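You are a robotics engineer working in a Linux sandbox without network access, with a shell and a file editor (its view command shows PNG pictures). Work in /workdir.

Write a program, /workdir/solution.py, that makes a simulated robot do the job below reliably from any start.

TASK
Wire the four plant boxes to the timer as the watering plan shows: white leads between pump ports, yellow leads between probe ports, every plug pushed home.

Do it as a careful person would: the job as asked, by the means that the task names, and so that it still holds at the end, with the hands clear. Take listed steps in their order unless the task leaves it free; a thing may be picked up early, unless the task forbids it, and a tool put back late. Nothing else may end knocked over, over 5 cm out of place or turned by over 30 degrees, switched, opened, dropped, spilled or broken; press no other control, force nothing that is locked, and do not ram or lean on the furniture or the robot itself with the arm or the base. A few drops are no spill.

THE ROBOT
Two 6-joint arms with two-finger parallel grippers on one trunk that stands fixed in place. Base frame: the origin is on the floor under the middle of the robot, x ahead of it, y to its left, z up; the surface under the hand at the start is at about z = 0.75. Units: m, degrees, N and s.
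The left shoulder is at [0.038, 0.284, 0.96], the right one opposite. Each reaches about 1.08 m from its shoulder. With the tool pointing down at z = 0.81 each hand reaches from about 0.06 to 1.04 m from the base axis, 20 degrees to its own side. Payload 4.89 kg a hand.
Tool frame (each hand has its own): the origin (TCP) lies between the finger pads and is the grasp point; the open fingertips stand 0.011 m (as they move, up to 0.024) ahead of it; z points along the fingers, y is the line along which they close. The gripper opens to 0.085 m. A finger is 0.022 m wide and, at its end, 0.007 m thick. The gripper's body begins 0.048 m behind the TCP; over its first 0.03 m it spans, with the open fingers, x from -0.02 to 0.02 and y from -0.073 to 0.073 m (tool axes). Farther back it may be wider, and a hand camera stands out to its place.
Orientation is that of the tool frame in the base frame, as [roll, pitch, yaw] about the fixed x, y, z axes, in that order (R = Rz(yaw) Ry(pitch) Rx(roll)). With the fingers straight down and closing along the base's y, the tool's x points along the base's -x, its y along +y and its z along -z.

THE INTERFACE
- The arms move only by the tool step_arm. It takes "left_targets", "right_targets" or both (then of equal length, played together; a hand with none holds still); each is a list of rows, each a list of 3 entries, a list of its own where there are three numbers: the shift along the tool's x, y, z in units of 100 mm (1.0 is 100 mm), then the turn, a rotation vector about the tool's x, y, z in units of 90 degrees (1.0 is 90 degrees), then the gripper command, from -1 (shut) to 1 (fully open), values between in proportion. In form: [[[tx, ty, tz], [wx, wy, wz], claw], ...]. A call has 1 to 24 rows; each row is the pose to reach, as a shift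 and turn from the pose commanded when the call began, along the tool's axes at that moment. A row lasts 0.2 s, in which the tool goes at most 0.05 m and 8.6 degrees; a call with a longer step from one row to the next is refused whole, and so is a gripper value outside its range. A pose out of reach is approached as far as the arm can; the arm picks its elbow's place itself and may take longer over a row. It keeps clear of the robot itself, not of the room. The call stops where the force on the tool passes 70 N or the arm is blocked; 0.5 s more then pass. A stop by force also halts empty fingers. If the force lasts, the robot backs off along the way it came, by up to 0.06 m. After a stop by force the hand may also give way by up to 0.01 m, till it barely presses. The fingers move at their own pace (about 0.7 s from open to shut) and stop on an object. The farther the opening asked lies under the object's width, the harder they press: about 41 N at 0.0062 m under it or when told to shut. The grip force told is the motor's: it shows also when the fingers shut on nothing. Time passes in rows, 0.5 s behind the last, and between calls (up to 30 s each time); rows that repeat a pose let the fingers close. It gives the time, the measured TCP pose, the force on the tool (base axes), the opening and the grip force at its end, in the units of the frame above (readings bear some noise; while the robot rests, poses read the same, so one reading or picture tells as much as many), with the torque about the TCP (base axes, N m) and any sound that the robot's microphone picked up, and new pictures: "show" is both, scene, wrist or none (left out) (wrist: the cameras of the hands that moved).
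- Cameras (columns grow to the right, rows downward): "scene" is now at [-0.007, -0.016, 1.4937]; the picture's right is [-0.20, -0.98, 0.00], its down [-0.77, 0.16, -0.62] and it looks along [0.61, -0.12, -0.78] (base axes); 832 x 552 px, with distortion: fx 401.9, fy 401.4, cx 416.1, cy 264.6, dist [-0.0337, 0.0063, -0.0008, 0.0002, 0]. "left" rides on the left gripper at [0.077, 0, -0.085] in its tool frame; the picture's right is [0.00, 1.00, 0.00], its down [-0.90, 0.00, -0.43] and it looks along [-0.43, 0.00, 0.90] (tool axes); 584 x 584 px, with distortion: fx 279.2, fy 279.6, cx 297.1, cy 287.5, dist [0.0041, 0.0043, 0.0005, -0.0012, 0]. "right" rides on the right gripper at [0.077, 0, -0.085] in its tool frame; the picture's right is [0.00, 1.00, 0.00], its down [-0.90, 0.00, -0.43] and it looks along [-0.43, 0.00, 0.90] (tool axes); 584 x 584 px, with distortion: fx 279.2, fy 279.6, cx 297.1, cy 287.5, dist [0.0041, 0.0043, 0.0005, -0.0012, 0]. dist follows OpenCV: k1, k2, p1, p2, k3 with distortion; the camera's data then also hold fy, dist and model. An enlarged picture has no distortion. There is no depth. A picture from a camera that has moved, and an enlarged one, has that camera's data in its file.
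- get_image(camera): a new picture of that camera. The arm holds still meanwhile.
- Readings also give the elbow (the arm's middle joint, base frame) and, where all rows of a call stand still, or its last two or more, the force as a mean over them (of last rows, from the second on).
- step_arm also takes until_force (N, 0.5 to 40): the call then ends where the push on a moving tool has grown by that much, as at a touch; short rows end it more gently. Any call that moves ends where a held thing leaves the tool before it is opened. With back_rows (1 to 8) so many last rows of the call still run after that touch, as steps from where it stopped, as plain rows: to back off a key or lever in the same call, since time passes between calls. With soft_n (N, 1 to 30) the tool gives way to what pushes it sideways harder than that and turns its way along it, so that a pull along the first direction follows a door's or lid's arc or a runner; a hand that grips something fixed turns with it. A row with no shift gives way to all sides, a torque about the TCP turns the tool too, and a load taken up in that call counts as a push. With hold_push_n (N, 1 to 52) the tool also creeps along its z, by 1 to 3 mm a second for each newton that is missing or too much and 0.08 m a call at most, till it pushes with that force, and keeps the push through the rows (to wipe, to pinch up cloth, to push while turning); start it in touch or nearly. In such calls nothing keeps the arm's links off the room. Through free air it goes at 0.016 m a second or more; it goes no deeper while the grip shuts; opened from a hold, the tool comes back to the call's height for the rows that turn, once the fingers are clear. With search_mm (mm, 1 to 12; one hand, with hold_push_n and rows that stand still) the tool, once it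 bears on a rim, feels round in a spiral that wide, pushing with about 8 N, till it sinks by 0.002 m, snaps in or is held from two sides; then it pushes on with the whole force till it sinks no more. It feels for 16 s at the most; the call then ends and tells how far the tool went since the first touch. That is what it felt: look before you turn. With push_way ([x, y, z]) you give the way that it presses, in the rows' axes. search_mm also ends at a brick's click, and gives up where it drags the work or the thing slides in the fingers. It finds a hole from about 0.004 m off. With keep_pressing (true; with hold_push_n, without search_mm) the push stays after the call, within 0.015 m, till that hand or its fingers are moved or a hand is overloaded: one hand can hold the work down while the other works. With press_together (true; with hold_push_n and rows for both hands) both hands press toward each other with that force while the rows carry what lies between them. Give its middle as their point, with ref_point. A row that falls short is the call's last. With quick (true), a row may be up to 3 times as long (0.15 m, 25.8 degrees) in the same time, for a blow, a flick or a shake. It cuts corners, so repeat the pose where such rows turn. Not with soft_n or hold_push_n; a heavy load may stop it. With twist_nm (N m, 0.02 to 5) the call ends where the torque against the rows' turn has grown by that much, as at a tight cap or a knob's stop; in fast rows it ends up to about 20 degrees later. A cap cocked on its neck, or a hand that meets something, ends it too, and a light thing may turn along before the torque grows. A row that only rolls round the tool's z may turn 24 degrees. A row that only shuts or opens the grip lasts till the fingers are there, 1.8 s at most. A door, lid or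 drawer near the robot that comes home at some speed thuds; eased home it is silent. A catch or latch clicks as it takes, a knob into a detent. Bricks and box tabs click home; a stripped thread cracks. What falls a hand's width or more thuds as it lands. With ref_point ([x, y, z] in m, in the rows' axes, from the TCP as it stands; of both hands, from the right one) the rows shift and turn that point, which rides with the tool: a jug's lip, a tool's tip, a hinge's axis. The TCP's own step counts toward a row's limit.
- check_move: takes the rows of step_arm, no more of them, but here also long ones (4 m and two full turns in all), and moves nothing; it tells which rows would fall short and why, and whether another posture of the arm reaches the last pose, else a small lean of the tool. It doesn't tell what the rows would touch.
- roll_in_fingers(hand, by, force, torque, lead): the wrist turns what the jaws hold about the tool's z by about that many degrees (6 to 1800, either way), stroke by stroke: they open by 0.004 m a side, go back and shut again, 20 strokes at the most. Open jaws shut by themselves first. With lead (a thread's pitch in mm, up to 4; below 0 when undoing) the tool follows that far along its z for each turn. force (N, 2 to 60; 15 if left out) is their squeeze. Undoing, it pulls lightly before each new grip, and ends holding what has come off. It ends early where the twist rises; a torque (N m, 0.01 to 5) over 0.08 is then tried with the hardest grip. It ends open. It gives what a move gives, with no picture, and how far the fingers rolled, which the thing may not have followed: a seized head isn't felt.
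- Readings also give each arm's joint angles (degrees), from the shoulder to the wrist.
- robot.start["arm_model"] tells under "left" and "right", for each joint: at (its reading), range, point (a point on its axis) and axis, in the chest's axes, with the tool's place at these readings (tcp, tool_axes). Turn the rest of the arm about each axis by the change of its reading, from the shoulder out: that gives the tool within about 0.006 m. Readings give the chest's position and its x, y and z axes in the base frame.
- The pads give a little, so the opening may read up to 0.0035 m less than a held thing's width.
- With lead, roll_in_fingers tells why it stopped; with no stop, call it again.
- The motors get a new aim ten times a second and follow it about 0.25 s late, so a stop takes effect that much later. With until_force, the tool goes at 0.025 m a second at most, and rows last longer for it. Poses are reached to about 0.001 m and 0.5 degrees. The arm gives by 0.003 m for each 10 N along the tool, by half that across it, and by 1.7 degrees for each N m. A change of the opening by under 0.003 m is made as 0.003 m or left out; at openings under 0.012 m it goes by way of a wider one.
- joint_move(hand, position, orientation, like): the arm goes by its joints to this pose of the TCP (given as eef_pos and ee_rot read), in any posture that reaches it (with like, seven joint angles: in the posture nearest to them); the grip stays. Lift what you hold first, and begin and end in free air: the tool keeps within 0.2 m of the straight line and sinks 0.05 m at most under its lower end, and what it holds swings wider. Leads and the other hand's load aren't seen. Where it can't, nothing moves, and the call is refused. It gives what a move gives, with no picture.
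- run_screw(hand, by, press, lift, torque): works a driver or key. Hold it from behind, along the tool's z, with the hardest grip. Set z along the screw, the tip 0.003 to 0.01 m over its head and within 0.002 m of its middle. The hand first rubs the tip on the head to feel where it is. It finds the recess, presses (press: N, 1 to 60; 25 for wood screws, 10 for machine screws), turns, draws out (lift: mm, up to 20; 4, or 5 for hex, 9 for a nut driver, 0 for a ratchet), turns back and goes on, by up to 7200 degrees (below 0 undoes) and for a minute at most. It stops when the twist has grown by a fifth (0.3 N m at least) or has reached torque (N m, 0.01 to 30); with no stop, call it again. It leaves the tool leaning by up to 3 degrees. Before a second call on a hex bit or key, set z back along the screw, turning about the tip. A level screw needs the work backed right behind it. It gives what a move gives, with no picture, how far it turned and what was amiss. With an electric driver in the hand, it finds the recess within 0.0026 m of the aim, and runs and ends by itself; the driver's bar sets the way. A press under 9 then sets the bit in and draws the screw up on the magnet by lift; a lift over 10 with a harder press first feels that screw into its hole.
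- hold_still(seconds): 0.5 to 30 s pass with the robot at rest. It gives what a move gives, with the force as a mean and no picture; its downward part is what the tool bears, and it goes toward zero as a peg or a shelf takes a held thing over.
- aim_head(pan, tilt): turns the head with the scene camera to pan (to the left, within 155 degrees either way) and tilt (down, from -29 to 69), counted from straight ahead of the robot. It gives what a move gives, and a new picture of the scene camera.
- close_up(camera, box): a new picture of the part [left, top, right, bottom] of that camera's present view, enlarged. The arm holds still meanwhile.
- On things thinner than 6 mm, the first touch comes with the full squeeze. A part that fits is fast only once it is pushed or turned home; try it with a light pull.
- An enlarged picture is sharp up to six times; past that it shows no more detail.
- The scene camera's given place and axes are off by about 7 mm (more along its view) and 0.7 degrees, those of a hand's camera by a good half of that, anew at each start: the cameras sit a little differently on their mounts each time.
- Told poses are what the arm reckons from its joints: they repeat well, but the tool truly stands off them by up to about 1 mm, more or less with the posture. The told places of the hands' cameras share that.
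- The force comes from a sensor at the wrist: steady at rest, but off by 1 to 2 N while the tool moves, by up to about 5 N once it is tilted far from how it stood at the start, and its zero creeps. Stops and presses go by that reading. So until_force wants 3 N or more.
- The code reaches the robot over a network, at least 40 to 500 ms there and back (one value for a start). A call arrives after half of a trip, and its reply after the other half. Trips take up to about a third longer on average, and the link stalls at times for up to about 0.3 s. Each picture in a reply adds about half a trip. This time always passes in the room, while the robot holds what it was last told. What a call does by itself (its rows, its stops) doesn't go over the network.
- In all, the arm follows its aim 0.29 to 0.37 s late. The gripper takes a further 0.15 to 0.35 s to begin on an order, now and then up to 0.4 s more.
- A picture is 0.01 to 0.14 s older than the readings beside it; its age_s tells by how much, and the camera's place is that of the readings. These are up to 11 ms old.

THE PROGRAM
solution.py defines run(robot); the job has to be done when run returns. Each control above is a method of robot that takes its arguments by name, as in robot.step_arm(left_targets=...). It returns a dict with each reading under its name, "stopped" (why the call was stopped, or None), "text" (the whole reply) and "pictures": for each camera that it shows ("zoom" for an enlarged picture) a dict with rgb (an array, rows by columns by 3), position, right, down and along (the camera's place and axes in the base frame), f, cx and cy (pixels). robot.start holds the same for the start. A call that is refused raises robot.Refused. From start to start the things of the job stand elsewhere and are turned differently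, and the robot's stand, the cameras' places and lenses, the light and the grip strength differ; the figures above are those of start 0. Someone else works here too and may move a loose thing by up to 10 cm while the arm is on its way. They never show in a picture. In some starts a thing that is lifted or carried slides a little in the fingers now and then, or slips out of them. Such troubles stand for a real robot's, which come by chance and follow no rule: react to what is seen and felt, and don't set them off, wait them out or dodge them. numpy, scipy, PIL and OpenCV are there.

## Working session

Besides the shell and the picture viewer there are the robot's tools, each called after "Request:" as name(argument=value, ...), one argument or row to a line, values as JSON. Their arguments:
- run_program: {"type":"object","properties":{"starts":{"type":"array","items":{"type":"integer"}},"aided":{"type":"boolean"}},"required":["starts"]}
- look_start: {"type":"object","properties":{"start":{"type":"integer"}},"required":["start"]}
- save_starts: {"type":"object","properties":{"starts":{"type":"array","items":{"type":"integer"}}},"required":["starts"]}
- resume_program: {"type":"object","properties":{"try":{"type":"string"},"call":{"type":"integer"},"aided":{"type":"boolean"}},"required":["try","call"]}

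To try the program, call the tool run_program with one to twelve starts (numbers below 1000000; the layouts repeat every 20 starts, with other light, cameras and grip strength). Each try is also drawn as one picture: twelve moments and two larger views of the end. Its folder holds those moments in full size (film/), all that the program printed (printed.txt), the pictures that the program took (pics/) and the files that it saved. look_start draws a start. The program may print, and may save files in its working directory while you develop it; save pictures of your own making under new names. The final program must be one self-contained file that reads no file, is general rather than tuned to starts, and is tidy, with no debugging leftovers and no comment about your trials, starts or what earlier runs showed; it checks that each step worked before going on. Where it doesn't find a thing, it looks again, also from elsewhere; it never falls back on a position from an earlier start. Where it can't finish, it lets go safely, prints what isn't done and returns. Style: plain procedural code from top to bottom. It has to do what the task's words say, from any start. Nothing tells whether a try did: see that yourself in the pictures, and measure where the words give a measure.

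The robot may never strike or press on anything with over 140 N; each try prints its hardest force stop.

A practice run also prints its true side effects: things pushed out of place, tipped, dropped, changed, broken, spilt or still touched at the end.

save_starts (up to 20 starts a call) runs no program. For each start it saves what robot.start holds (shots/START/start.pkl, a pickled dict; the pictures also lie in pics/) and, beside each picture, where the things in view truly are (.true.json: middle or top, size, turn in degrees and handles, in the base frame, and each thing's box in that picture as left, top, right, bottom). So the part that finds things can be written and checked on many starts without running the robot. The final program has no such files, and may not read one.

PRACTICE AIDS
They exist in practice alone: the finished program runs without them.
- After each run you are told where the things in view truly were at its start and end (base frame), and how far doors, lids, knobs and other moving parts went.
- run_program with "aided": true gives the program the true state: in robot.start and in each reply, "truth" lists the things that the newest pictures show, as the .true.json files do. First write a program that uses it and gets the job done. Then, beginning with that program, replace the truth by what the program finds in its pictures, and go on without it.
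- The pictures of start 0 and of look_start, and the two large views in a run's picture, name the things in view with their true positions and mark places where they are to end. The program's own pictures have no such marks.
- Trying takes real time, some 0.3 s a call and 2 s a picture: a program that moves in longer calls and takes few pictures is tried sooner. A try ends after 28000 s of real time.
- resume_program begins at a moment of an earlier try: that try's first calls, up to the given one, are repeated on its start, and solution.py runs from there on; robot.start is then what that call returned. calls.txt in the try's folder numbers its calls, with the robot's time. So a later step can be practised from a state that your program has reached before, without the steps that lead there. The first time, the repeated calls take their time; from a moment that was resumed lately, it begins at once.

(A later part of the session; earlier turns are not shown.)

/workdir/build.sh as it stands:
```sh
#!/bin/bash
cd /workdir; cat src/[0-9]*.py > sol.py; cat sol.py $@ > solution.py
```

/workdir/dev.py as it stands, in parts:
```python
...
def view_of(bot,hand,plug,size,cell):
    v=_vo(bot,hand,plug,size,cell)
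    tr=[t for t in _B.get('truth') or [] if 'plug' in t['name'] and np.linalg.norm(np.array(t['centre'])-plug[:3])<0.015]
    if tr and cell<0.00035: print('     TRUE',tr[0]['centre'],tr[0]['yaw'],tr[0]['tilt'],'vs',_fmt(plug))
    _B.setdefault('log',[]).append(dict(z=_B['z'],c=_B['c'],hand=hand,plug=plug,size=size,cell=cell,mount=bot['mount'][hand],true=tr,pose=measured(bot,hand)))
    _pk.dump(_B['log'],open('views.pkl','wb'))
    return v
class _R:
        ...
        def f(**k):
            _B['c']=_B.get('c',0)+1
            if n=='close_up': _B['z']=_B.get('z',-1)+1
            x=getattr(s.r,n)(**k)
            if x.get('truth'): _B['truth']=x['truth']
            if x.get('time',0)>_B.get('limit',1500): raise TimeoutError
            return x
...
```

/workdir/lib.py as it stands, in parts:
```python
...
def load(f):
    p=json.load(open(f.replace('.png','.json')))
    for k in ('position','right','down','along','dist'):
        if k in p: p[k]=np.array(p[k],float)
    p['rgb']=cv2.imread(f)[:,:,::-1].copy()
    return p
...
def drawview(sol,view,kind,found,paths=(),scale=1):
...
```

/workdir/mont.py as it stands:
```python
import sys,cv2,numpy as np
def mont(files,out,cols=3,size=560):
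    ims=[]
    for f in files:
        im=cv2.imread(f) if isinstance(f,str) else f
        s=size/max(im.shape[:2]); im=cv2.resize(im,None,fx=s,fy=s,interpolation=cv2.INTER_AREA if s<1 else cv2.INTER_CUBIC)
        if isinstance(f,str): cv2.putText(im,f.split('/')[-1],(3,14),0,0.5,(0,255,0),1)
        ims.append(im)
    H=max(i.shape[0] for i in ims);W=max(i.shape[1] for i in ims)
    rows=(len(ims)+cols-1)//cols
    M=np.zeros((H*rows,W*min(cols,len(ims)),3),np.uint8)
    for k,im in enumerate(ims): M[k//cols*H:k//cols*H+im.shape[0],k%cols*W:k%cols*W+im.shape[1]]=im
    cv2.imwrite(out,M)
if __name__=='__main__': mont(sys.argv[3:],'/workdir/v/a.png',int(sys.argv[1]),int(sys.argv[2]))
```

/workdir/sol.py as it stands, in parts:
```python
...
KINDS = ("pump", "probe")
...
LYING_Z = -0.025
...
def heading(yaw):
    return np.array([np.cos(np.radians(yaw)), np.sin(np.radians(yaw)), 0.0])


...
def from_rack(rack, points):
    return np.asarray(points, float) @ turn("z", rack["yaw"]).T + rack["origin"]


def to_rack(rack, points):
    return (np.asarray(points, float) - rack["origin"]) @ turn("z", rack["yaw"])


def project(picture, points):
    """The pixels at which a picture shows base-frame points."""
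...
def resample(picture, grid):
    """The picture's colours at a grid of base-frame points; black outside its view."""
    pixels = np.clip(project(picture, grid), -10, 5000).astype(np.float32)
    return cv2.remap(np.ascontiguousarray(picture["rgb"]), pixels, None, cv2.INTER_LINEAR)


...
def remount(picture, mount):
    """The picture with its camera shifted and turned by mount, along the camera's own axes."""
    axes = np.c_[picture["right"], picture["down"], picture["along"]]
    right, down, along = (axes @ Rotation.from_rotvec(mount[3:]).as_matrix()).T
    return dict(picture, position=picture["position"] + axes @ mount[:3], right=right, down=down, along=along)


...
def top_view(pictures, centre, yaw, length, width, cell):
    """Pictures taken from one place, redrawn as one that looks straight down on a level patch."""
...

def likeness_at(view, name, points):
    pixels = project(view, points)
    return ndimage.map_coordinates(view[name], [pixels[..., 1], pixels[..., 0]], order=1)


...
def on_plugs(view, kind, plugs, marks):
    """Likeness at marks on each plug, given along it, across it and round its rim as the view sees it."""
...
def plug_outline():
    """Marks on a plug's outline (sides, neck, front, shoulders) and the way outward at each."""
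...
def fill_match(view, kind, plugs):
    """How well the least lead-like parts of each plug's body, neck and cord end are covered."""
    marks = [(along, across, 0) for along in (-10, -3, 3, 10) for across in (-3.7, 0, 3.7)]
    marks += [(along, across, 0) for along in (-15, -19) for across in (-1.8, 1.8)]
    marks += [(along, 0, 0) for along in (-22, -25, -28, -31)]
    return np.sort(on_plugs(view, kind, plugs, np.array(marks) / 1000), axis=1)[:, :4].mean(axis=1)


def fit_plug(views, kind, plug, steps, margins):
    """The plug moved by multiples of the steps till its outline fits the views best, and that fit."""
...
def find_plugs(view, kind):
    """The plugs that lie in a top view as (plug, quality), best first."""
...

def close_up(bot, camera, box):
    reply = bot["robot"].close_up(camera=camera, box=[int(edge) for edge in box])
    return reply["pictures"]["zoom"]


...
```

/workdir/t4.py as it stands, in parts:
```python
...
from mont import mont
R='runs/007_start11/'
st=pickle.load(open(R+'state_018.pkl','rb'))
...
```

```bash
cd /workdir; cp -r src src_009; python3 mont.py 2 900 runs/009_start{0,11,12,4}/final.png
cat > summ.py <<'E'
import sys,re,glob
for R in sys.argv[1:]:
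    L=open(R+'/printed.txt').read().split('\n'); print('==',R)
    cur=None; out=[]
    for l in L:
        m=re.match(r'(\d+) c(\d+) >plug_in \((\w+), .*port:([-\w.]+).*, (\d), ([-\d.]+)\)',l)
        if m: cur=f"c{m[2]} {m[3][:2]} {float(m[6])*1000:.0f}{'a' if m[4]=='None' else 'b'}:"; continue
        m=re.match(r'(\d+) c(\d+)  (\w+) (.*?) ?-> (.*)',l)
        if 'HEARD' in l and 'HEARD snap' not in l: cur=(cur or '')+' !'+l.split('HEARD ')[1][:12]
        if l.startswith('      mv') and 'until_force' not in l and 'search_mm' not in l and re.search(r'[a-z]{3} [a-z]{3}',l[40:].replace('HEARD snap','')): cur=(cur or '')+' STOP('+l.split(']')[-1][12:70]+')'
        if not m:
            if re.match('Not|All|Stopped|LIMIT|Trace|rack now',l): out.append('\n'+l[:150])
            continue
        n,r=m[3],m[5]
        if n=='locate_plug': cur+=' '+m[4][0].upper()+(' NOLOC' if r=='None' else '')
        elif n=='take_plug': cur+=' NOTAKE' if r=='None' else ' %.1f'%(float(r[1:-1].split()[2])*1000)
        elif n=='carry_to_port' and r!='True': cur+=' LOST'
        elif n=='slip_in_fingers':
            a,b=map(float,r[1:-1].split(',')[:2])
            if abs(a)>0.0015 or abs(b)>6: cur+=' slip(%.1f,%.0f)'%(a*1000,b)
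        elif n=='hold_rack': cur=(cur or '')+(' hold' if r=='True' else ' NOHOLD')
        elif n=='push_home' and r!='True': cur+=' NOPUSH'
        elif n=='lay_down': cur+=' lay'
        elif n=='draw_out': cur+=' DRAW'
        elif n=='shift_rack': cur=(cur or '')+' SHIFT'
        elif n=='plug_in': out.append(cur+(' ok' if r=='True' else ' X')); cur=None
        elif n=='inspect_ports': out.append('\ninspect '+' '.join('None' if 'None' in v else '%.1f'%(float(v.split(':')[1])*1000) for v in r[1:-1].split(',') if v))
        elif n=='press_again': out.append('AGAIN '+m[4]+r)
    print(' | '.join(out))
E
python3 summ.py runs/009_*
```

```text
== runs/009_start0
c21 pr -105a: R 19.7 ok | c38 pr 152b: R 17.5 lay X | c52 pr 152b: L 19.3 ok | c69 pu 105a: R 18.0 ok | c86 pu -152b: R 18.0 ok | c102 pr -45a: R 20.2 ok | c119 pr 227b: L 18.5 ok | c138 pu 45a: R 19.8 ok | c155 pu -227b: R NOTAKE DRAW X | c172 pu -227b: R 18.2 slip(1.0,10) lay X | c188 pu -227b: R 18.0 ok | c204 pu 184a: L 17.8 slip(0.5,-9) ok | c221 pu 15b: L 17.9 slip(0.9,-10) lay X | c237 pu 15b: R 18.0 ok | c253 pr -184a: R 18.4 ok | c270 pr -15b: R 18.1 slip(2.0,-6) ok | c286 pu 259a: L 18.3 hold ok | c308 pu 75b: R 18.1 slip(2.6,-6) lay X | c327 pu 75b: R 17.5 ok | c343 pr -259a: R 18.3 hold ok | c365 pr -75b: R 18.2 ok | 
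inspect 1.0 0.5 -1.5 0.5 0.5 0.5 0.5 0.5 -1.5 -1.0 -1.0 -1.0 -1.5 0.5 1.0 -1.0 | 
All eight leads are plugged in as the plan shows. | 
rack now {origin:[0.6894 -0.1420 0.7860],yaw:2.0000,boxes:(FERN, LILY, PILEA, POTHOS)}
== runs/009_start11
c21 pr -105a: R 18.1 ok | c38 pr 152b: L 18.4 ok | c54 pu 105a: L 18.4 slip(2.0,-12) lay X | c71 pu 105a: L NOTAKE DRAW X | c88 pu 105a: L 18.4 slip(2.1,-12) lay X | c104 pu 105a: L 18.6 slip(1.7,-7) ok | c120 pu -152b: R 18.3 hold ok | c142 pr -45a: L 20.5 slip(-1.3,6) ok | c159 pr 227b: L 18.5 slip(-0.2,7) ok | c175 pu 45a: L 19.7 ok | c192 pu -227b: R 19.0 ok | c209 pu 184a: L 18.1 ok | c226 pu 15b: L 18.6 ok | c242 pr -184a: R 18.6 hold ok | c265 pr -15b: R 17.7 ok | c281 pu 259a: L 18.4 ok | c297 pu 75b: L 18.8 slip(1.7,-4) ok | c313 pr -259a: R 18.1 slip(1.5,-6) ok | c329 pr -75b: R 18.2 slip(2.3,-14) lay X | c354 pr -75b: R NOLOC X | c370 pr -75b: R NOLOC DRAW X | c391 pr -75b: R NOLOC X | c407 pr -75b: R NOLOC DRAW X | c428 pr -75b: R NOLOC X | c444 pr -75b: R NOLOC DRAW X | c465 pr -75b: R NOLOC X | 
inspect 1.0 0.5 -1.5 0.5 1.0 1.0 1.0 1.0 -1.0 -1.0 -0.5 0.5 0.5 0.0 0.0 | c489 pr -75b: R NOLOC DRAW X | c510 pr -75b: R NOLOC X | c526 pr -75b: R NOLOC DRAW X | c547 pr -75b: R NOLOC X | c563 pr -75b: R NOLOC DRAW X | c584 pr -75b: R NOLOC X | c600 pr -75b: R NOLOC DRAW X | c621 pr -75b: R NOLOC X | 
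inspect 1.0 1.0 -1.5 0.5 1.0 1.0 1.0 1.0 -1.5 -1.5 -0.5 -1.5 0.5 0.0 0.0 | c645 pr -75b: R NOLOC DRAW X | c666 pr -75b: R NOLOC X | c682 pr -75b: R NOLOC DRAW X | c703 pr -75b: R NOLOC X | c719 pr -75b: R NOLOC DRAW X | c740 pr -75b: R NOLOC X | c756 pr -75b: R NOLOC DRAW X | c777 pr -75b: R NOLOC X | 
inspect 1.0 1.0 -1.5 0.0 1.0 0.5 1.0 0.5 -1.0 -1.0 -0.5 0.5 0.5 0.0 0.0 | 
Not done: the probe lead of POTHOS. | 
rack now {origin:[0.7960 0.0660 0.7860],yaw:0.0000,boxes:(FERN, LILY, PILEA, POTHOS)}
== runs/009_start12
c21 pr -105a: R 19.4 ok | c38 pr 152b: R 18.4 lay X | c53 pr 152b: L 20.7 slip(-1.6,-1) ok | c70 pu 105a: L 18.2 ok | c87 pu -152b: R 17.5 slip(-0.8,7) ok | c103 pr -45a: R 20.5 ok | c120 pr 227b: L 18.0 ok | c139 pu 45a: R 18.1 slip(-2.3,0) ok | c156 pu -227b: R NOTAKE DRAW X | c173 pu -227b: R 18.0 ok | c189 pu 184a: L 18.2 hold ok | c212 pu 15b: L 17.9 lay X | c227 pu 15b: R 18.1 ok | c243 pr -184a: R 18.2 ok | c260 pr -15b: R 18.0 ok | c276 pu 259a: L 18.4 ok | c292 pu 75b: L 18.6 slip(0.7,8) ok | c308 pr -259a: R 17.9 slip(-0.5,7) ok | c324 pr -75b: R 17.7 ok | 
inspect 0.5 0.0 -0.5 -1.0 1.0 1.0 1.0 1.0 0.0 -0.5 -0.5 -1.0 0.5 0.5 1.5 0.0 | 
All eight leads are plugged in as the plan shows. | 
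rack now {origin:[0.8369 -0.1033 0.7860],yaw:-2.0000,boxes:(FERN, LILY, PILEA, POTHOS)}
== runs/009_start4
c21 pr -105a: R 18.9 ok | c38 pr 152b: L 20.1 ok | c54 pu 105a: L 18.2 ok | c71 pu -152b: R 17.4 slip(-0.7,7) ok | c87 pr -45a: R 21.1 slip(-2.2,14) lay X | c104 pr -45a: R 19.2 ok | c120 pr 227b: L 17.9 ok | c138 pu 45a: L 20.7 ok | c155 pu -227b: R NOTAKE DRAW X | c174 pu -227b: R 18.4 hold ok | c198 pu 184a: L 18.1 ok | c215 pu 15b: L 18.4 ok | c231 pr -184a: R 18.7 ok | c248 pr -15b: R 18.9 slip(1.6,5) hold NOPUSH lay SHIFT SHIFT X | c281 pr -15b: R 18.4 ok | c297 pu 259a: L 18.2 hold ok | c319 pu 75b: L 18.2 ok | c335 pr -259a: R 18.6 ok | c351 pr -75b: R 18.4 ok | 
inspect 0.0 0.0 -1.0 0.0 0.5 1.0 0.5 1.0 -2.0 -1.5 0.0 0.0 -2.0 -1.5 -0.5 -0.5 | 
All eight leads are plugged in as the plan shows. | 
rack now {origin:[0.7400 -0.0420 0.7860],yaw:0.0000,boxes:(FERN, LILY, PILEA, POTHOS)}
```

View /workdir/v/a.png

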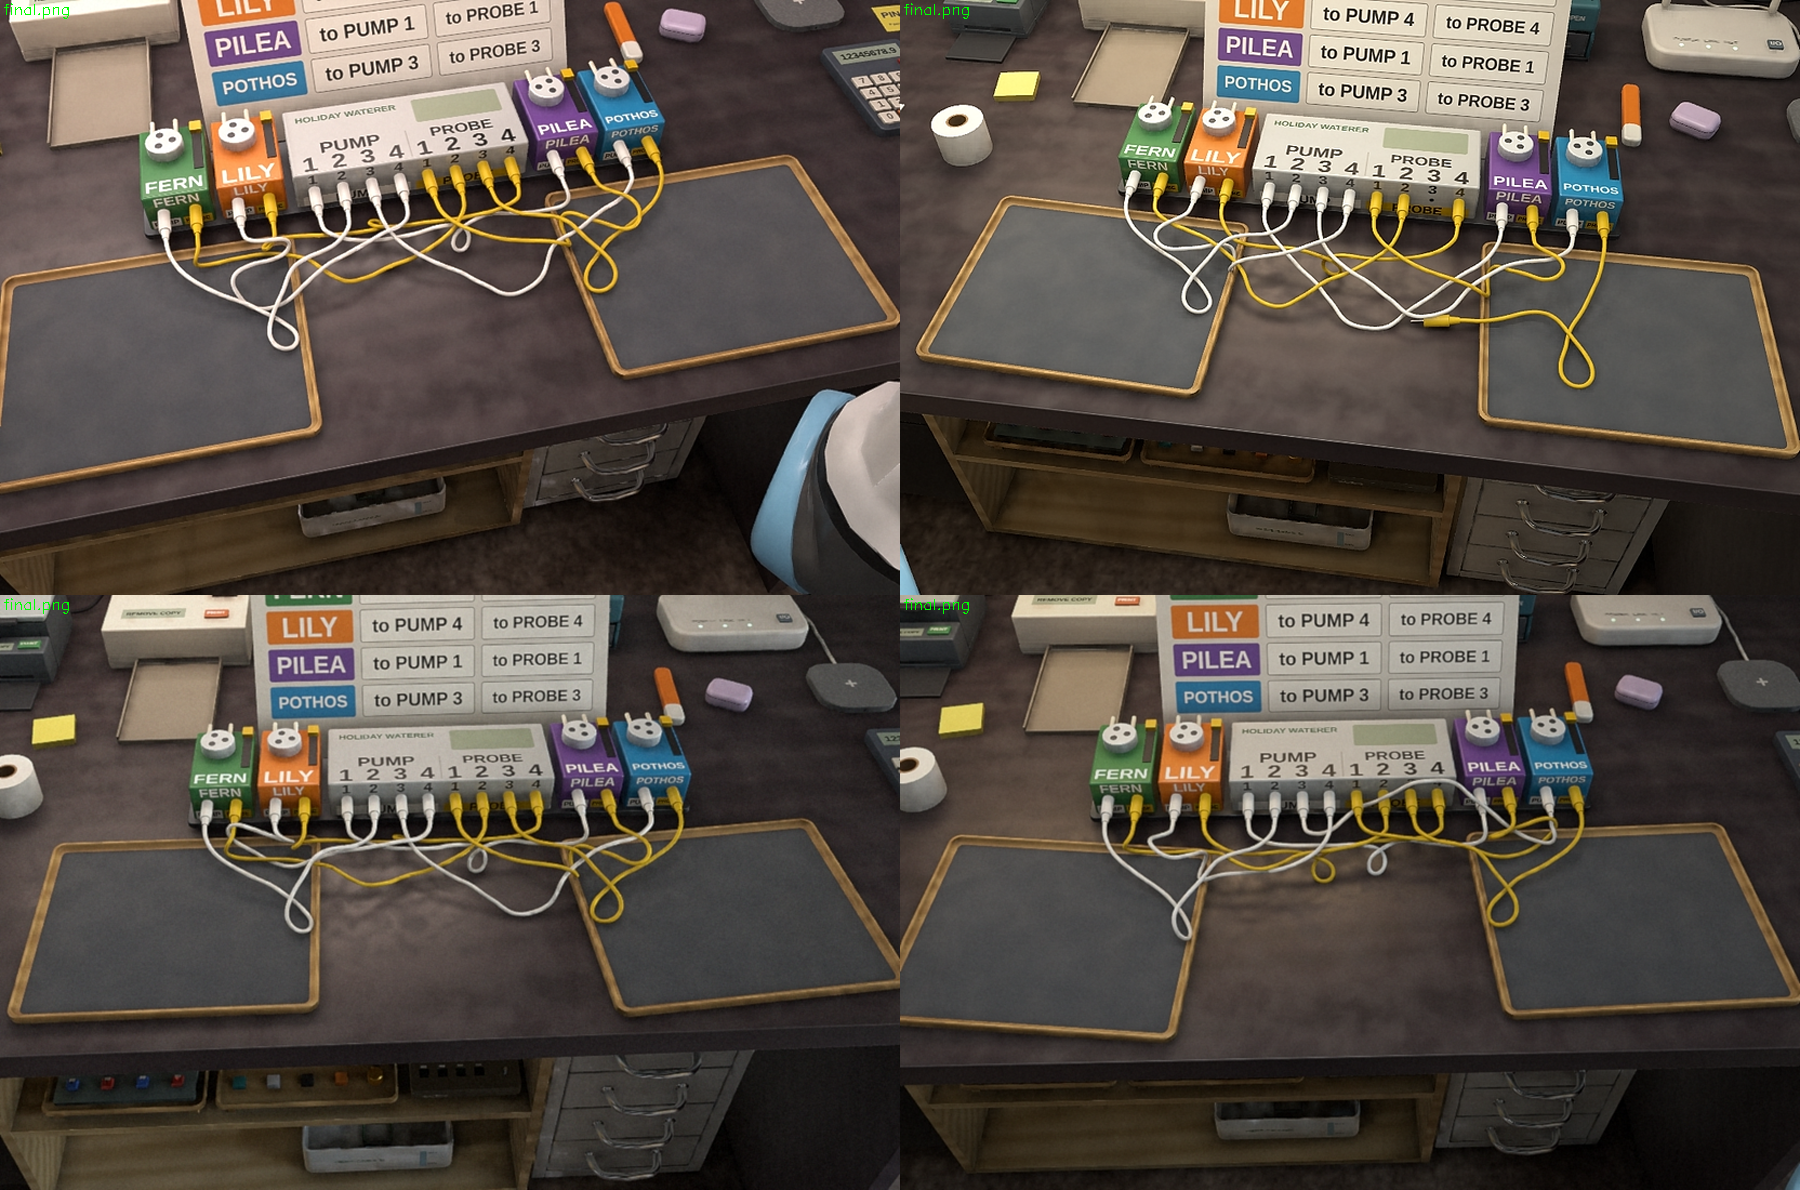

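```bash
cd /workdir
cat > seg.sh <<'E'
#!/bin/bash
# seg.sh run from to
awk -v a=$2 -v b=$3 '{ if (match($2,/^c[0-9]+$/)) c=substr($2,2)+0; if (c>=a && c<=b) print }' runs/$1/printed.txt | cut -c1-${4:-170}
E
chmod +x seg.sh; ./seg.sh 009_start4 248 281; echo; ./seg.sh 009_start11 336 372; echo; ./seg.sh 009_start0 155 170; grep -h real runs/009*/printed.txt; nproc
```

```text
409 c248  survey probe -> None
     leads [(None, [(-188, -385, -88), (-150, -383, -85)]), (-0.184, [(-92, -377, -88)])]
409 c248 >plug_in (probe, {plugs:([0.6285 -0.4169 0.7603 -88.0 0.0000]),port:-0.1840}, 0, -0.0150)
     q [0.97]
419 c254  locate_plug right -> ([0.6292 -0.4149 0.7608 -88.0 -0.0000], ({..}, {..}))
      mv 421.4 right {'until_force': 5} [0.6298 -0.4116 0.7793 -88.0 0.1000 0.1000] [0.0, -0.1, 2.1] 0.0204 0.0   touch
423 c256  take_plug right -> [-0.0034 -0.0000 0.0189]
426 c257  carry_to_port right -> True
426 c258  slip_in_fingers right -> (0.0016, 5.2000)
      mv 434.4 right {'hold_push_n': 27.37, 'search_mm': 5} [0.7005 -0.0551 0.8043 0.0969 -0.9000 0.2000] [-1.5, 0.0, 1.4] 0.0117 29.6 [0.0076, -0.0002, 0.0002]  it sank 
434 c260  press right -> 0.0033
      mv 439.0 left {'until_force': 4} [0.7374 0.1281 0.8353 -29.9 19.7 0.0941] [3.1, 0.3, 1.4] 0.0204 0.1   touch
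      mv 440.5 left {'hold_push_n': 25} [0.7374 0.1283 0.8353 -30.0 20.0 -0.0000] [-2.5, 1.8, 23.9] 0.0207 0.4   
440 c263  hold_rack left -> True
      mv 442.3 right {'hold_push_n': 30} [0.7023 -0.0551 0.8040 0.1000 -2.3 0.0000] [-28.5, -3.2, 4.2] 0.0117 29.8   
442 c264  press right -> 0.0020
      mv 444.0 right {'hold_push_n': 38} [0.7070 -0.0551 0.8034 0.1000 -2.5 0.0000] [-32.5, -3.9, 6.3] 0.0117 29.9   
444 c265  press right -> -0.0027
      mv 445.8 right {'hold_push_n': 48} [0.7140 -0.0552 0.8033 0.0087 -2.5 -0.1998] [-38.0, -7.1, 8.1] 0.0117 29.8   
446 c266  press right -> -0.0097
      mv 447.6 right {'hold_push_n': 2} [0.7135 -0.0555 0.8030 0.0979 -1.2 0.1000] [-3.3, 0.3, -1.4] 0.0117 29.9   
448 c267  press right -> -0.0096
450 c269  push_home right -> False
      mv 455.1 right {'until_force': 4} [0.5212 -0.0424 0.7751 100.0 -0.2000 0.0000] [0.9, -1.3, 2.2] 0.0117 30.2   touch
456 c272  lay_down right -> [0.5199 -0.0395 0.7603 100.0 0.0000]
460 c274  shift_rack ({origin:[0.7280 -0.0420 0.7860],yaw:0.0000,boxes:(FERN, LILY, PILEA, POTHOS)}, {origin:[0.7400 -0.0420 0.7860],yaw:0.0000,boxes:(FERN, LILY, PILEA, 
464 c276  sight_port (probe, -0.2590) -> [-0.0019 -0.2588 0.0000]
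468 c278  sight_port (pump, 0.2590) -> [-0.0071 0.2589 -0.0000]
468 c278  shift_rack ({origin:[0.7319 -0.0392 0.7862],yaw:0.1601,boxes:(FERN, LILY, PILEA, POTHOS)}, {origin:[0.7274 -0.0392 0.7862],yaw:0.7444}) -> None
468 c278  plug_in probe -> False
     q [0.97, 0.94, 0.93]
472 c281  survey probe -> None
     leads [(None, [(-199, -382, -88), (-162, -381, -85)]), (-0.184, [(-183, -33, 91)])]
472 c281 >plug_in (probe, {plugs:([0.5444 -0.0744 0.7603 91.0 0.0000]),port:-0.1840}, 0, -0.0150)
     q [0.99]

620 c337  take_plug right -> [-0.0028 -0.0000 0.0182]
624 c338  carry_to_port right -> True
624 c339  slip_in_fingers right -> (0.0023, -14.3000)
      mv 629.3 right {'until_force': 4} [0.5676 0.0585 0.7742 99.9 -0.0000 0.2000] [1.1, -0.1, 1.1] 0.0116 35.8   touch
631 c342  lay_down right -> [0.5664 0.0616 0.7607 100.0 0.0000]
631 c342  plug_in probe -> False
     q []
     q []
     q []
     q []
645 c354  survey probe -> None
     leads [(-0.259, [(-204, 1, 100)])]
645 c354 >plug_in (probe, {plugs:([0.5664 0.0616 0.7607 100.0 0.0000]),port:-0.2590}, 0, -0.0750)
     q []
652 c358  locate_plug right -> None
652 c358  plug_in probe -> False
     q []
     q []
     q []
     q []
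666 c370  survey probe -> None
     leads [(-0.259, [(-204, 1, 100)])]
666 c370 >plug_in (probe, {plugs:([0.5664 0.0616 0.7607 100.0 0.0000]),port:-0.2590}, 0, -0.0750)
     q []

277 c155  survey pump -> None
     leads [(0.045, [(-243, 156, -138)]), (None, [(-154, 381, 87), (-192, 381, 90)]), (None, [(-48, 382, 90), (-87, 382, 90)])]
277 c155 >plug_in (pump, {plugs:([0.4262 0.0152 0.7610 -138.0 0.0000]),port:0.0450}, 0, -0.2270)
     q [0.94]
287 c161  locate_plug right -> ([0.4269 0.0141 0.7614 -137.4 -2.8], ({..}, {..}))
      mv 289.8 right {'until_force': 5} [0.4287 0.0155 0.7862 -134.7 -2.8 -0.1998] [-0.6, -0.1, 0.9] 0.0205 0.1   touch
290 c162  take_plug right -> None
      mv 298.4 right {'until_force': 4} [0.4510 0.0369 0.7787 36.9 -0.0000 -0.1000] [0.0, 0.1, 0.0] 0.0205 0.1   touch
305 c169  draw_out (right, pump, [0.4262 0.0152 0.7610 -138.0 0.0000]) -> None
305 c169  plug_in pump -> False
     q [0.9, 0.85, 0.84, 0.82, 0.81]
real 1424.5858869552612
real 2058.3564875125885
real 1256.123941898346
real 1510.1446449756622
2
```

```bash
cd /workdir && cat > pv.py <<'E'
# pv.py cols size run:cfrom-cto ... : zoom pictures of these calls
import sys,glob,cv2
from mont import mont
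ims=[]
for a in sys.argv[3:]:
    r,c=a.split(':'); c=[int(x) for x in c.split('-')]; R='runs/'+r
    Z=sorted(glob.glob(R+'/pics/*zoom.png'),key=lambda f:int(f.split('/')[-1].split('_')[0]))
    C=[int(l.split()[0]) for l in open(R+'/calls.txt') if 'close_up' in l]
    for z,k in zip(Z,C):
        if c[0]<=k<=c[-1]:
            im=cv2.imread(z); cv2.putText(im,f'{r[4:]} c{k}',(5,40),0,1.3,(0,255,0),2); ims.append(im)
    if len(Z)!=len(C): print('pics',len(Z),'calls',len(C))
mont(ims,'v/a.png',int(sys.argv[1]),int(sys.argv[2]))
E
python3 pv.py 5 320 009_start4:250-261 009_start11:56-66 009_start11:336-341 009_start11:344-360 009_start0:157-162
```

```text
(no output)
```

View /workdir/v/a.png

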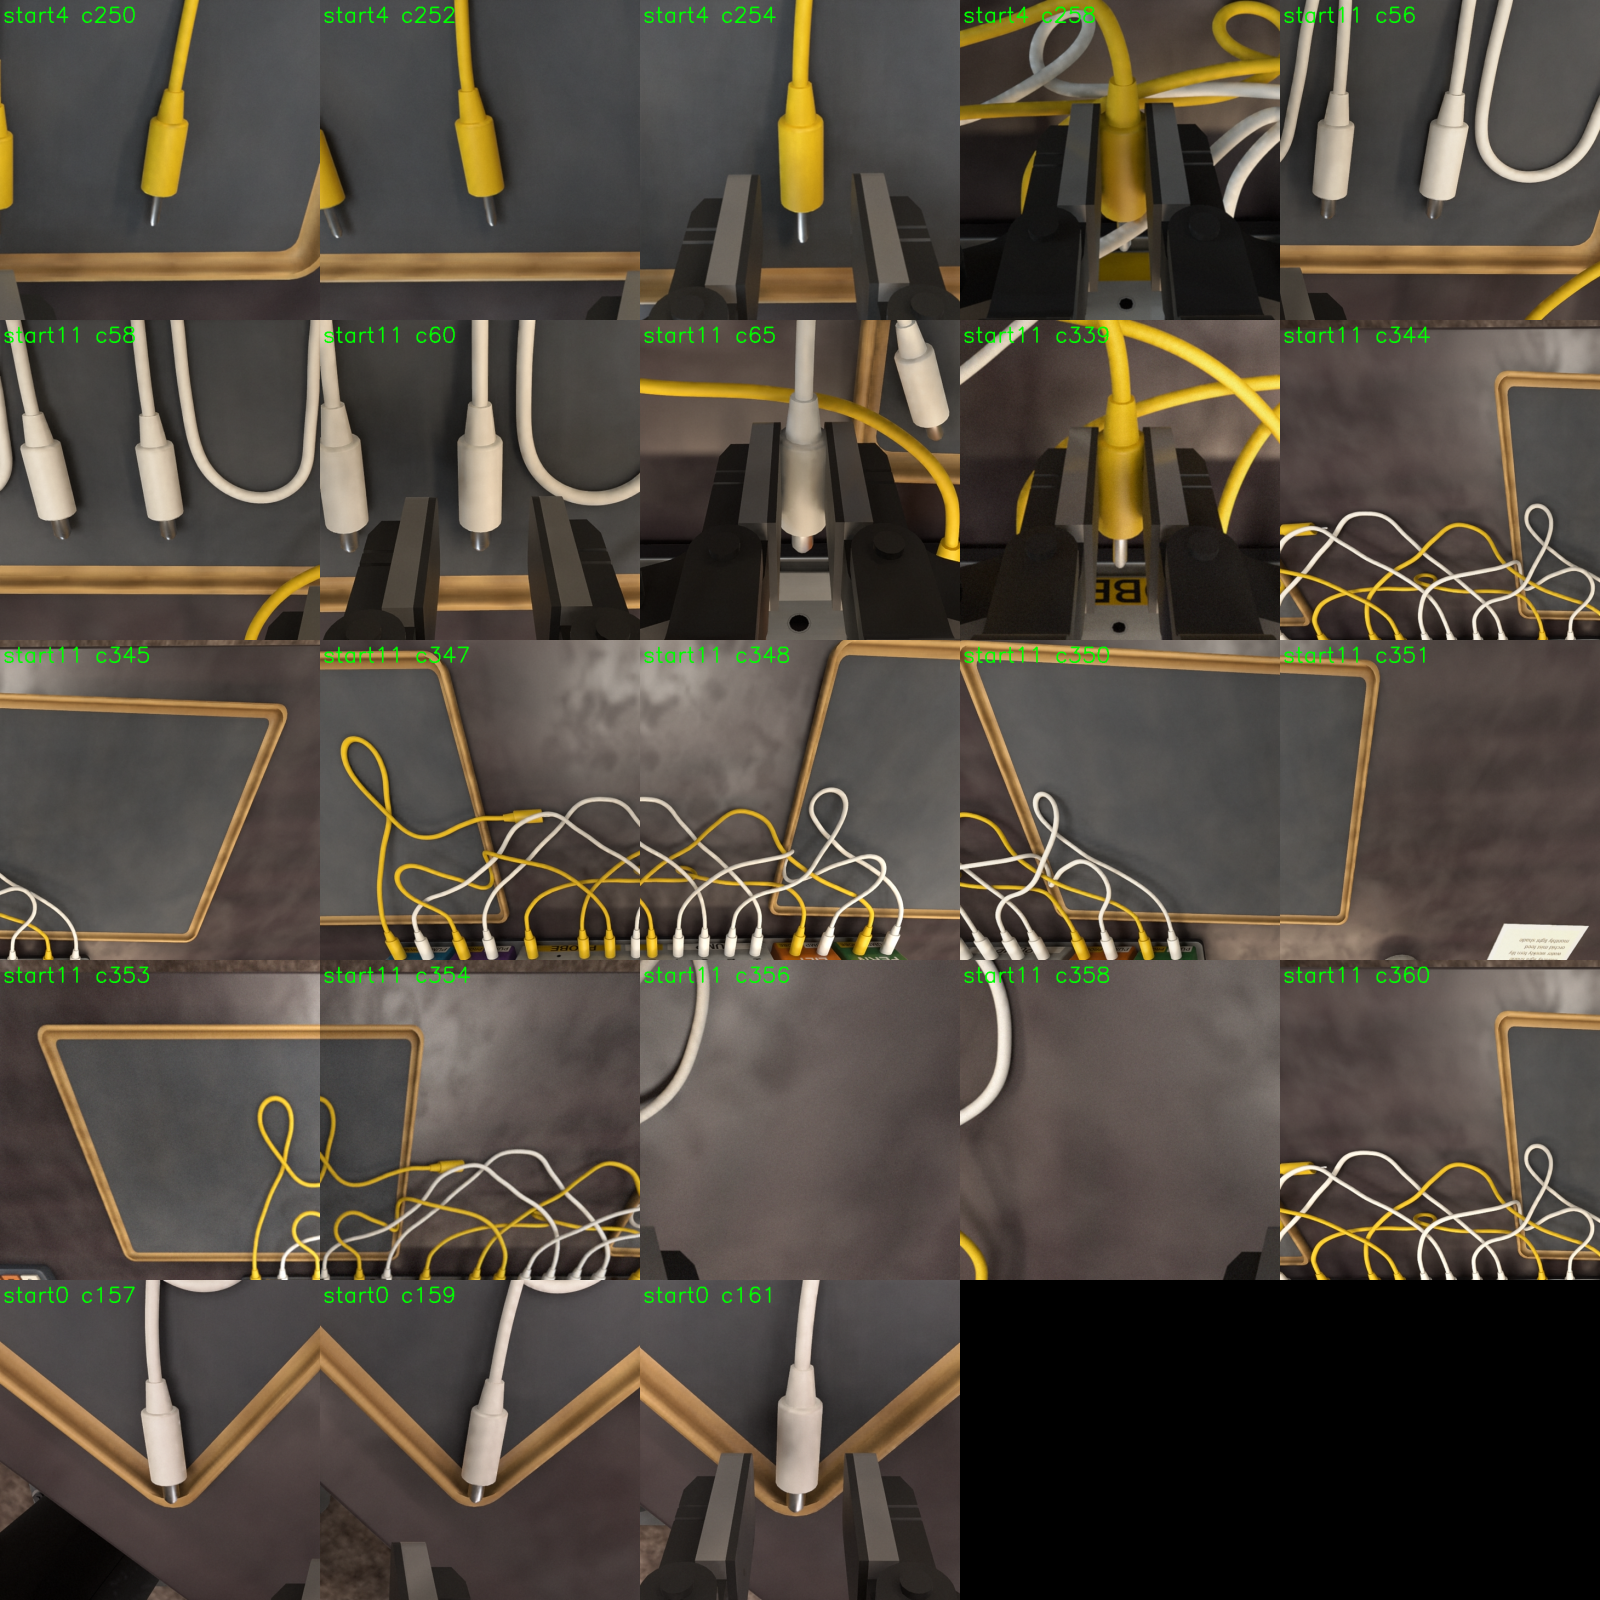

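```bash
cd /workdir && for s in 4 0 11 12; do echo == $s; grep -A1 -E "mv .*hold_push_n" runs/009_start$s/printed.txt | grep -v "': 25}" | python3 -c "
import sys,re
out=[];cur=''
for l in sys.stdin:
    m=re.search(r\"hold_push_n': ([\d.]+).*?\] \[([-\d.]+), .*?\] [\d.]+ ([\d.]+) (\[([-\d.]+))?\",l)
    if m: cur=('\n' if 0 else '| ' if 'search' in l else '')+'%.0f:%s'%(float(m[1]),'' if 'search' in l else m[2]+':')+('*' if 'snap' in l else '')+('(%.0f)'%(float(m[5])*1000) if m[5] else ''); g=m[3]
    m=re.search(r'press \w+ -> ([-\d.]+)',l)
    if m: out.append(cur+'%.1f'%(float(m[1])*1000))
print(g,' '.join(out))"; done; ./seg.sh 009_start12 212 226; python3 -c "
import pickle;s=pickle.load(open('shots/12/start.pkl','rb'));print(s['arm_model']['left']['point'][0],s['chest position'])"
```

```text
== 4
30.3 | 24:*(14)0.2 | 22:*(10)-1.2 | 24:*(6)-0.1 | 22:*(7)-0.3 | 26:*(10)0.3 | 18:*(7)-0.8 | 26:*(7)-0.9 | 18:(2)5.5 30:-26.8:*-0.2 2:-1.3:-0.2 | 20:*(9)-3.0 | 27:*(7)-1.3 | 20:*(10)-0.5 | 27:(8)3.3 30:-28.5:2.0 38:-32.5:-2.7 48:-38.0:-9.7 2:-3.3:-9.6 | 27:*(14)0.6 | 17:(4)2.0 30:-26.5:*-2.6 2:-2.1:-2.7 | 25:*(8)-0.8 | 17:*(6)0.4 | 25:*(13)0.3
== 0
41.0 | 24:*(9)-0.8 | 22:*(6)-1.2 | 24:*(7)-0.6 | 22:*(7)-0.3 | 26:*(6)-1.3 | 18:*(6)-1.4 | 26:*(8)-2.4 | 18:*(7)0.1 | 20:*(7)-0.4 | 27:*(6)-0.9 | 20:*(9)1.4 | 27:*(10)-0.6 | 17:(3)4.0 30:-28.1:*-0.6 2:-4.6:-0.7 | 25:*(6)-1.0 | 17:(5)4.4 30:-27.0:*-0.1 2:-2.8:-0.1 | 25:*(10)-1.0
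== 11
35.6 | 24:*(11)-0.4 | 22:*(14)-0.7 | 24:*(7)-0.6 | 22:(4)3.2 30:-26.1:*-1.2 2:-0.8:-1.1 | 26:*(8)-2.3 | 18:*(13)-1.2 | 26:*(8)-0.5 | 18:*(8)-2.2 | 20:*(6)0.1 | 27:*(8)-0.8 | 20:(6)3.5 30:-26.0:*-0.9 2:-2.3:-1.1 | 27:*(13)-0.2 | 17:*(6)-0.6 | 25:*(7)-0.5 | 17:*(6)-1.0
== 12
30.7 | 24:*(13)0.1 | 22:*(13)-1.7 | 24:*(7)-0.4 | 22:*(7)-0.6 | 26:*(13)-0.2 | 18:*(10)-1.9 | 26:*(7)-2.7 | 18:*(7)-0.7 | 20:(4)3.4 30:-25.0:*-0.9 2:-5.8:-0.9 | 27:*(7)-1.1 | 20:*(8)0.5 | 27:*(11)-0.4 | 17:*(7)-0.6 | 25:*(7)-0.5 | 17:*(9)-0.9 | 25:*(10)-1.1
369 c212  survey pump -> None
     leads [(None, [(-154, 380, 87), (-192, 381, 89)]), (0.184, [(-91, 373, 81)])]
369 c212 >plug_in (pump, {plugs:([0.7288 0.2829 0.7613 81.0 0.0000]),port:0.1840}, 0, 0.0150)
     q [0.89]
376 c218  locate_plug left -> ([0.7283 0.2816 0.7617 81.7 -0.0820], ({..}, {..}))
      mv 378.7 left {'until_force': 5} [0.7285 0.2785 0.7795 81.6 -0.2000 -0.1000] [0.1, 0.9, 0.0] 0.0204 0.1   
380 c220  take_plug left -> [-0.0031 0.0000 0.0179]
      mv 388.3 left {'until_force': 4} [0.6207 -0.0872 0.7747 -100.0 -0.2000 0.0000] [0.2, 0.8, 0.6] 0.0115 31.1   touch
390 c224  lay_down left -> [0.6200 -0.0907 0.7613 -100.0 0.0000]
390 c224  plug_in pump -> False
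     q [0.9, 0.88, 0.87]
[0.06, 0.42, 0.0] [0.0, 0.0001, 0.96]
```

```bash
cd /workdir && cat > t6.py <<'E'
import sol,lib,pickle,cv2,glob,numpy as np,sys
from sol import *
from mont import mont
data=[]
for R in sorted(glob.glob('runs/009_start*/'))+['runs/007_start11/']:
    Z=sorted(glob.glob(R+'pics/*zoom.png'),key=lambda f:int(f.split('/')[-1].split('_')[0]))
    for e in pickle.load(open(R+'views.pkl','rb')):
        if e['size']!=0.07: continue
        p=sol.remount(lib.load(Z[e['z']]),e['mount'])
        v=sol.top_view([p],e['plug'][:3],e['plug'][3],0.07,0.07,0.0003)
        kind=max(KINDS,key=lambda k:fill_match(v,k,e['plug'][None])[0])
        v['rgb']=resample(p,v['grid'])
        data.append((R[14:-1]+'c%d'%e['c'],v,e['plug'],kind))
pickle.dump(data,open('/tmp/held.pkl','wb'))
ims=[]
for R,view,plug,kind in data:
    along, across = np.r_[heading(plug[3]), 0, 0], np.r_[heading(plug[3] + 90), 0, 0]
    seen, match = fit_plug([view], kind, plug,[0.0005 * along, 0.0003 * across, [0, 0, 0, 0, 3]], [0.0012, 0.0007])
    a,t=(seen - plug) @ along*1000, seen[4] - plug[4]
    if abs(t)>8 or abs(a)>2:
        im=lib.drawview(sol,view,kind,[(plug,0)])[:,50:-50]; im=np.hstack([im,view['rgb'][:,50:-50,::-1]])
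        cv2.putText(im,'%s %.1f %.0f'%(R,a,t),(3,225),0,0.5,(0,255,0),1); ims.append(im)
mont(ims,'v/a.png',5,300)
E
python3 t6.py
```

```text
(no output)
```

View /workdir/v/a.png

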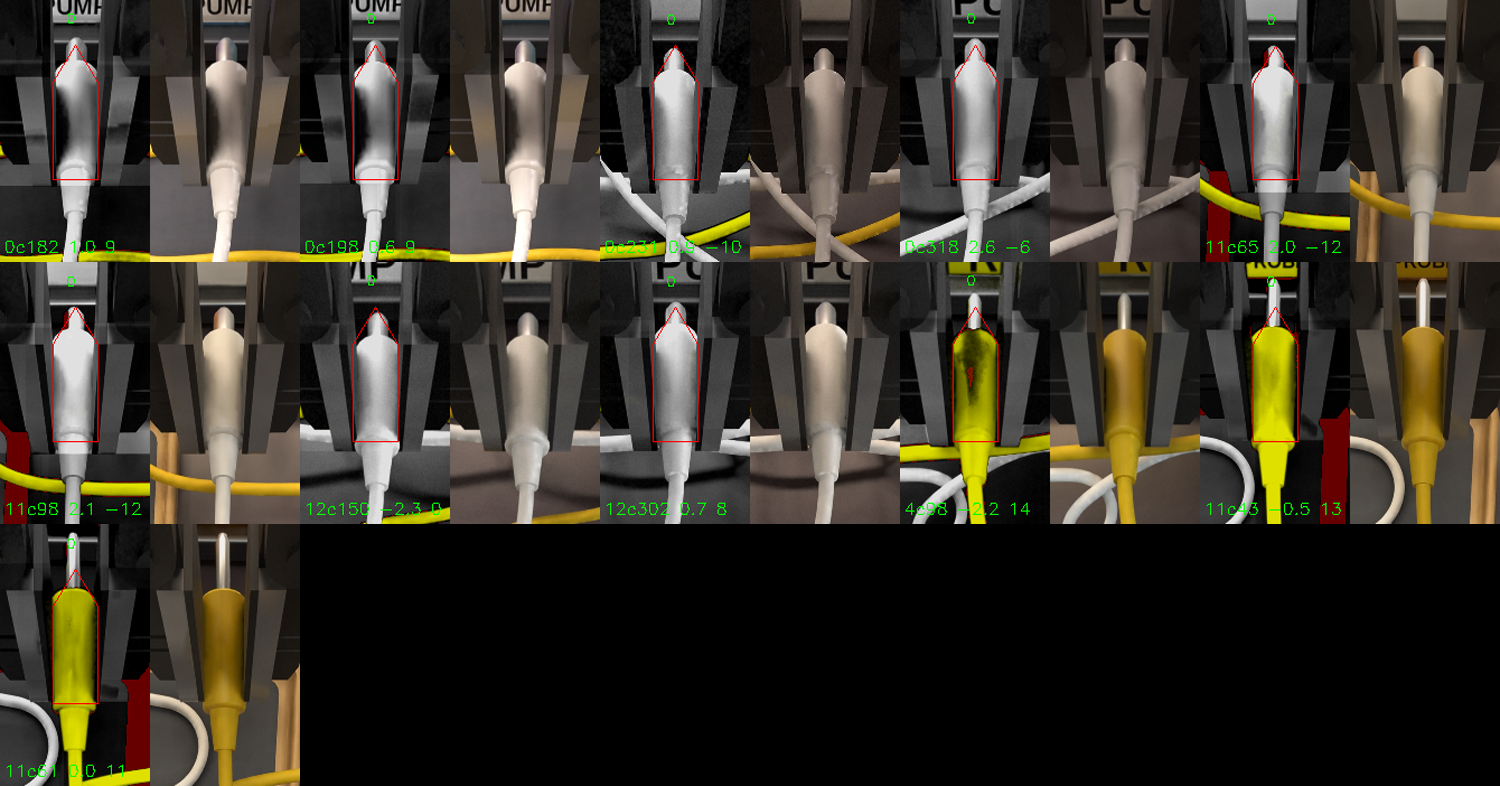

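```bash
cd /workdir && cat > t7.py <<'E'
import pickle,numpy as np
from sol import *
out=[]
for R,view,plug,kind in pickle.load(open('/tmp/held.pkl','rb')):
    marks,outward=plug_outline(); k=marks[:,0]>0.012; marks,outward=marks[k],outward[k]
    sl=np.arange(-0.009,0.0091,0.0005)
    plugs=plug+np.outer(sl,np.r_[heading(plug[3]),0,0])
    m=(on_plugs(view,kind,plugs,marks-0.0006*outward)-on_plugs(view,kind,plugs,marks+0.0006*outward)).mean(1)
    out.append('%s %.1f/%.2f'%(kind[1],sl[m.argmax()]*1000,m.max()))
print(' '.join(out))
E
python3 t7.py
python3 - <<'E'
s=open('/workdir/src/40_leads.py').read()
s=s.replace('''def likeness_at(view''','''def unveiled(view, kind):
    """The view with leads of that kind filled in where a cord of the other kind lies across them."""
    def disc(width):
        return cv2.getStructuringElement(cv2.MORPH_ELLIPSE, (int(width / view["cell"]) | 1,) * 2)

    veil = cv2.dilate(view[KINDS[1 - KINDS.index(kind)]], disc(0.003)) > 0.5
    bridged = cv2.morphologyEx(view[kind], cv2.MORPH_CLOSE, disc(0.013))
    return dict(view, **{kind: np.where(veil, bridged, view[kind])})


def likeness_at(view''')
open('/workdir/src/40_leads.py','w').write(s)
E
./build.sh dev.py
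cat > ov.py <<'E'
import sol,lib,pickle,cv2,glob,numpy as np,sys
from sol import *
def zooms(r):
    R='runs/'+r
    Z=sorted(glob.glob(R+'/pics/*zoom.png'),key=lambda f:int(f.split('/')[-1].split('_')[0]))
    C=[int(l.split()[0]) for l in open(R+'/calls.txt') if 'close_up' in l]
    return dict(zip(C,Z))
def state(r,c):
    f=[f for f in sorted(glob.glob(f'runs/{r}/state_*.pkl')) if int(f[-7:-4])<=c][-1]
    return pickle.load(open(f,'rb'))
def ovview(r,c):
    Z=zooms(r); st=state(r,c); ps=[lib.load(Z[c-1]),lib.load(Z[c])]
    hand='left' if ps[0]['position'][1]>0 else 'right'
    rack=st['rack'][hand]; y=to_rack(rack,ps[0]['position'])[1]
    return top_view([remount(p,st['mount'][hand]) for p in ps],from_rack(rack,(-0.16,y,LYING_Z)),rack['yaw'],0.31,0.62,0.001),st
E
cat > t8.py <<'E'
from ov import *
from mont import mont
ims=[]
for c in (348,354):
    v,st=ovview('009_start11',c)
    for w in (v,unveiled(v,'probe')):
        f=find_plugs(w,'probe'); print([(to_rack(st['rack']['left'],p[:3]).round(3),round(q,2)) for p,q in f])
        im=lib.drawview(sol,dict(w,pump=w['pump']*(w['probe']<.3)),'probe',f,scale=4); u=(project(v,from_rack(st['rack']['left'],(-0.17,-0.08,LYING_Z)))*4).astype(int)
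        ims.append(im[u[1]-160:u[1]+160,u[0]-200:u[0]+200])
mont(ims,'v/a.png',4,400)
E
python3 t8.py
```

```text
r -0.5/0.74 r -1.5/1.08 u 1.0/0.97 u -0.5/0.80 r -1.0/0.87 r -0.5/0.80 u -1.0/0.86 u 1.5/0.94 u 1.0/0.90 u -0.5/0.98 u -1.0/0.93 u 0.0/0.87 r -0.5/0.74 r 1.0/0.89 u 0.5/1.01 u 1.5/0.93 u 1.0/0.92 r 0.5/0.84 r 0.0/0.75 r -0.5/0.86 r -0.5/1.10 u -0.5/0.91 u -0.5/0.99 u 0.0/0.82 u 0.0/0.88 r -0.5/0.49 r 0.0/0.92 u -1.0/0.63 u -2.0/0.67 u -0.5/1.01 u 0.0/0.64 r 0.0/0.64 r 0.0/0.59 u -0.5/1.00 u 0.5/0.50 r 0.0/0.82 r 0.0/0.40 r 0.5/1.00 r -1.5/1.10 u 0.0/1.08 u -0.5/1.00 r 0.0/0.98 r -1.5/1.10 u -2.0/0.83 u -0.5/0.93 u 0.5/1.07 u -0.5/0.98 r -0.5/0.93 r 0.0/0.97 u 0.5/1.06 u 1.0/1.07 r 0.0/0.60 r 0.0/0.85 r -0.5/0.67 r 1.5/0.60 u 0.5/1.06 u -0.5/0.56 r -1.0/0.86 r 0.0/0.67 r -0.5/0.62 u -0.5/0.83 u 1.0/1.03 u -0.5/0.71 u 0.5/0.58 r 0.0/0.74 r 1.5/0.45 r -0.5/0.63 u 0.0/1.00 u 0.0/0.58 r 0.0/0.54 r 0.0/0.62 r -0.5/0.70 r 0.5/0.97 r 0.5/0.82
[]
[(array([-0.149, -0.091, -0.025]), np.float32(0.77))]
[]
[(array([-0.149, -0.093, -0.024]), np.float32(0.58))]
```

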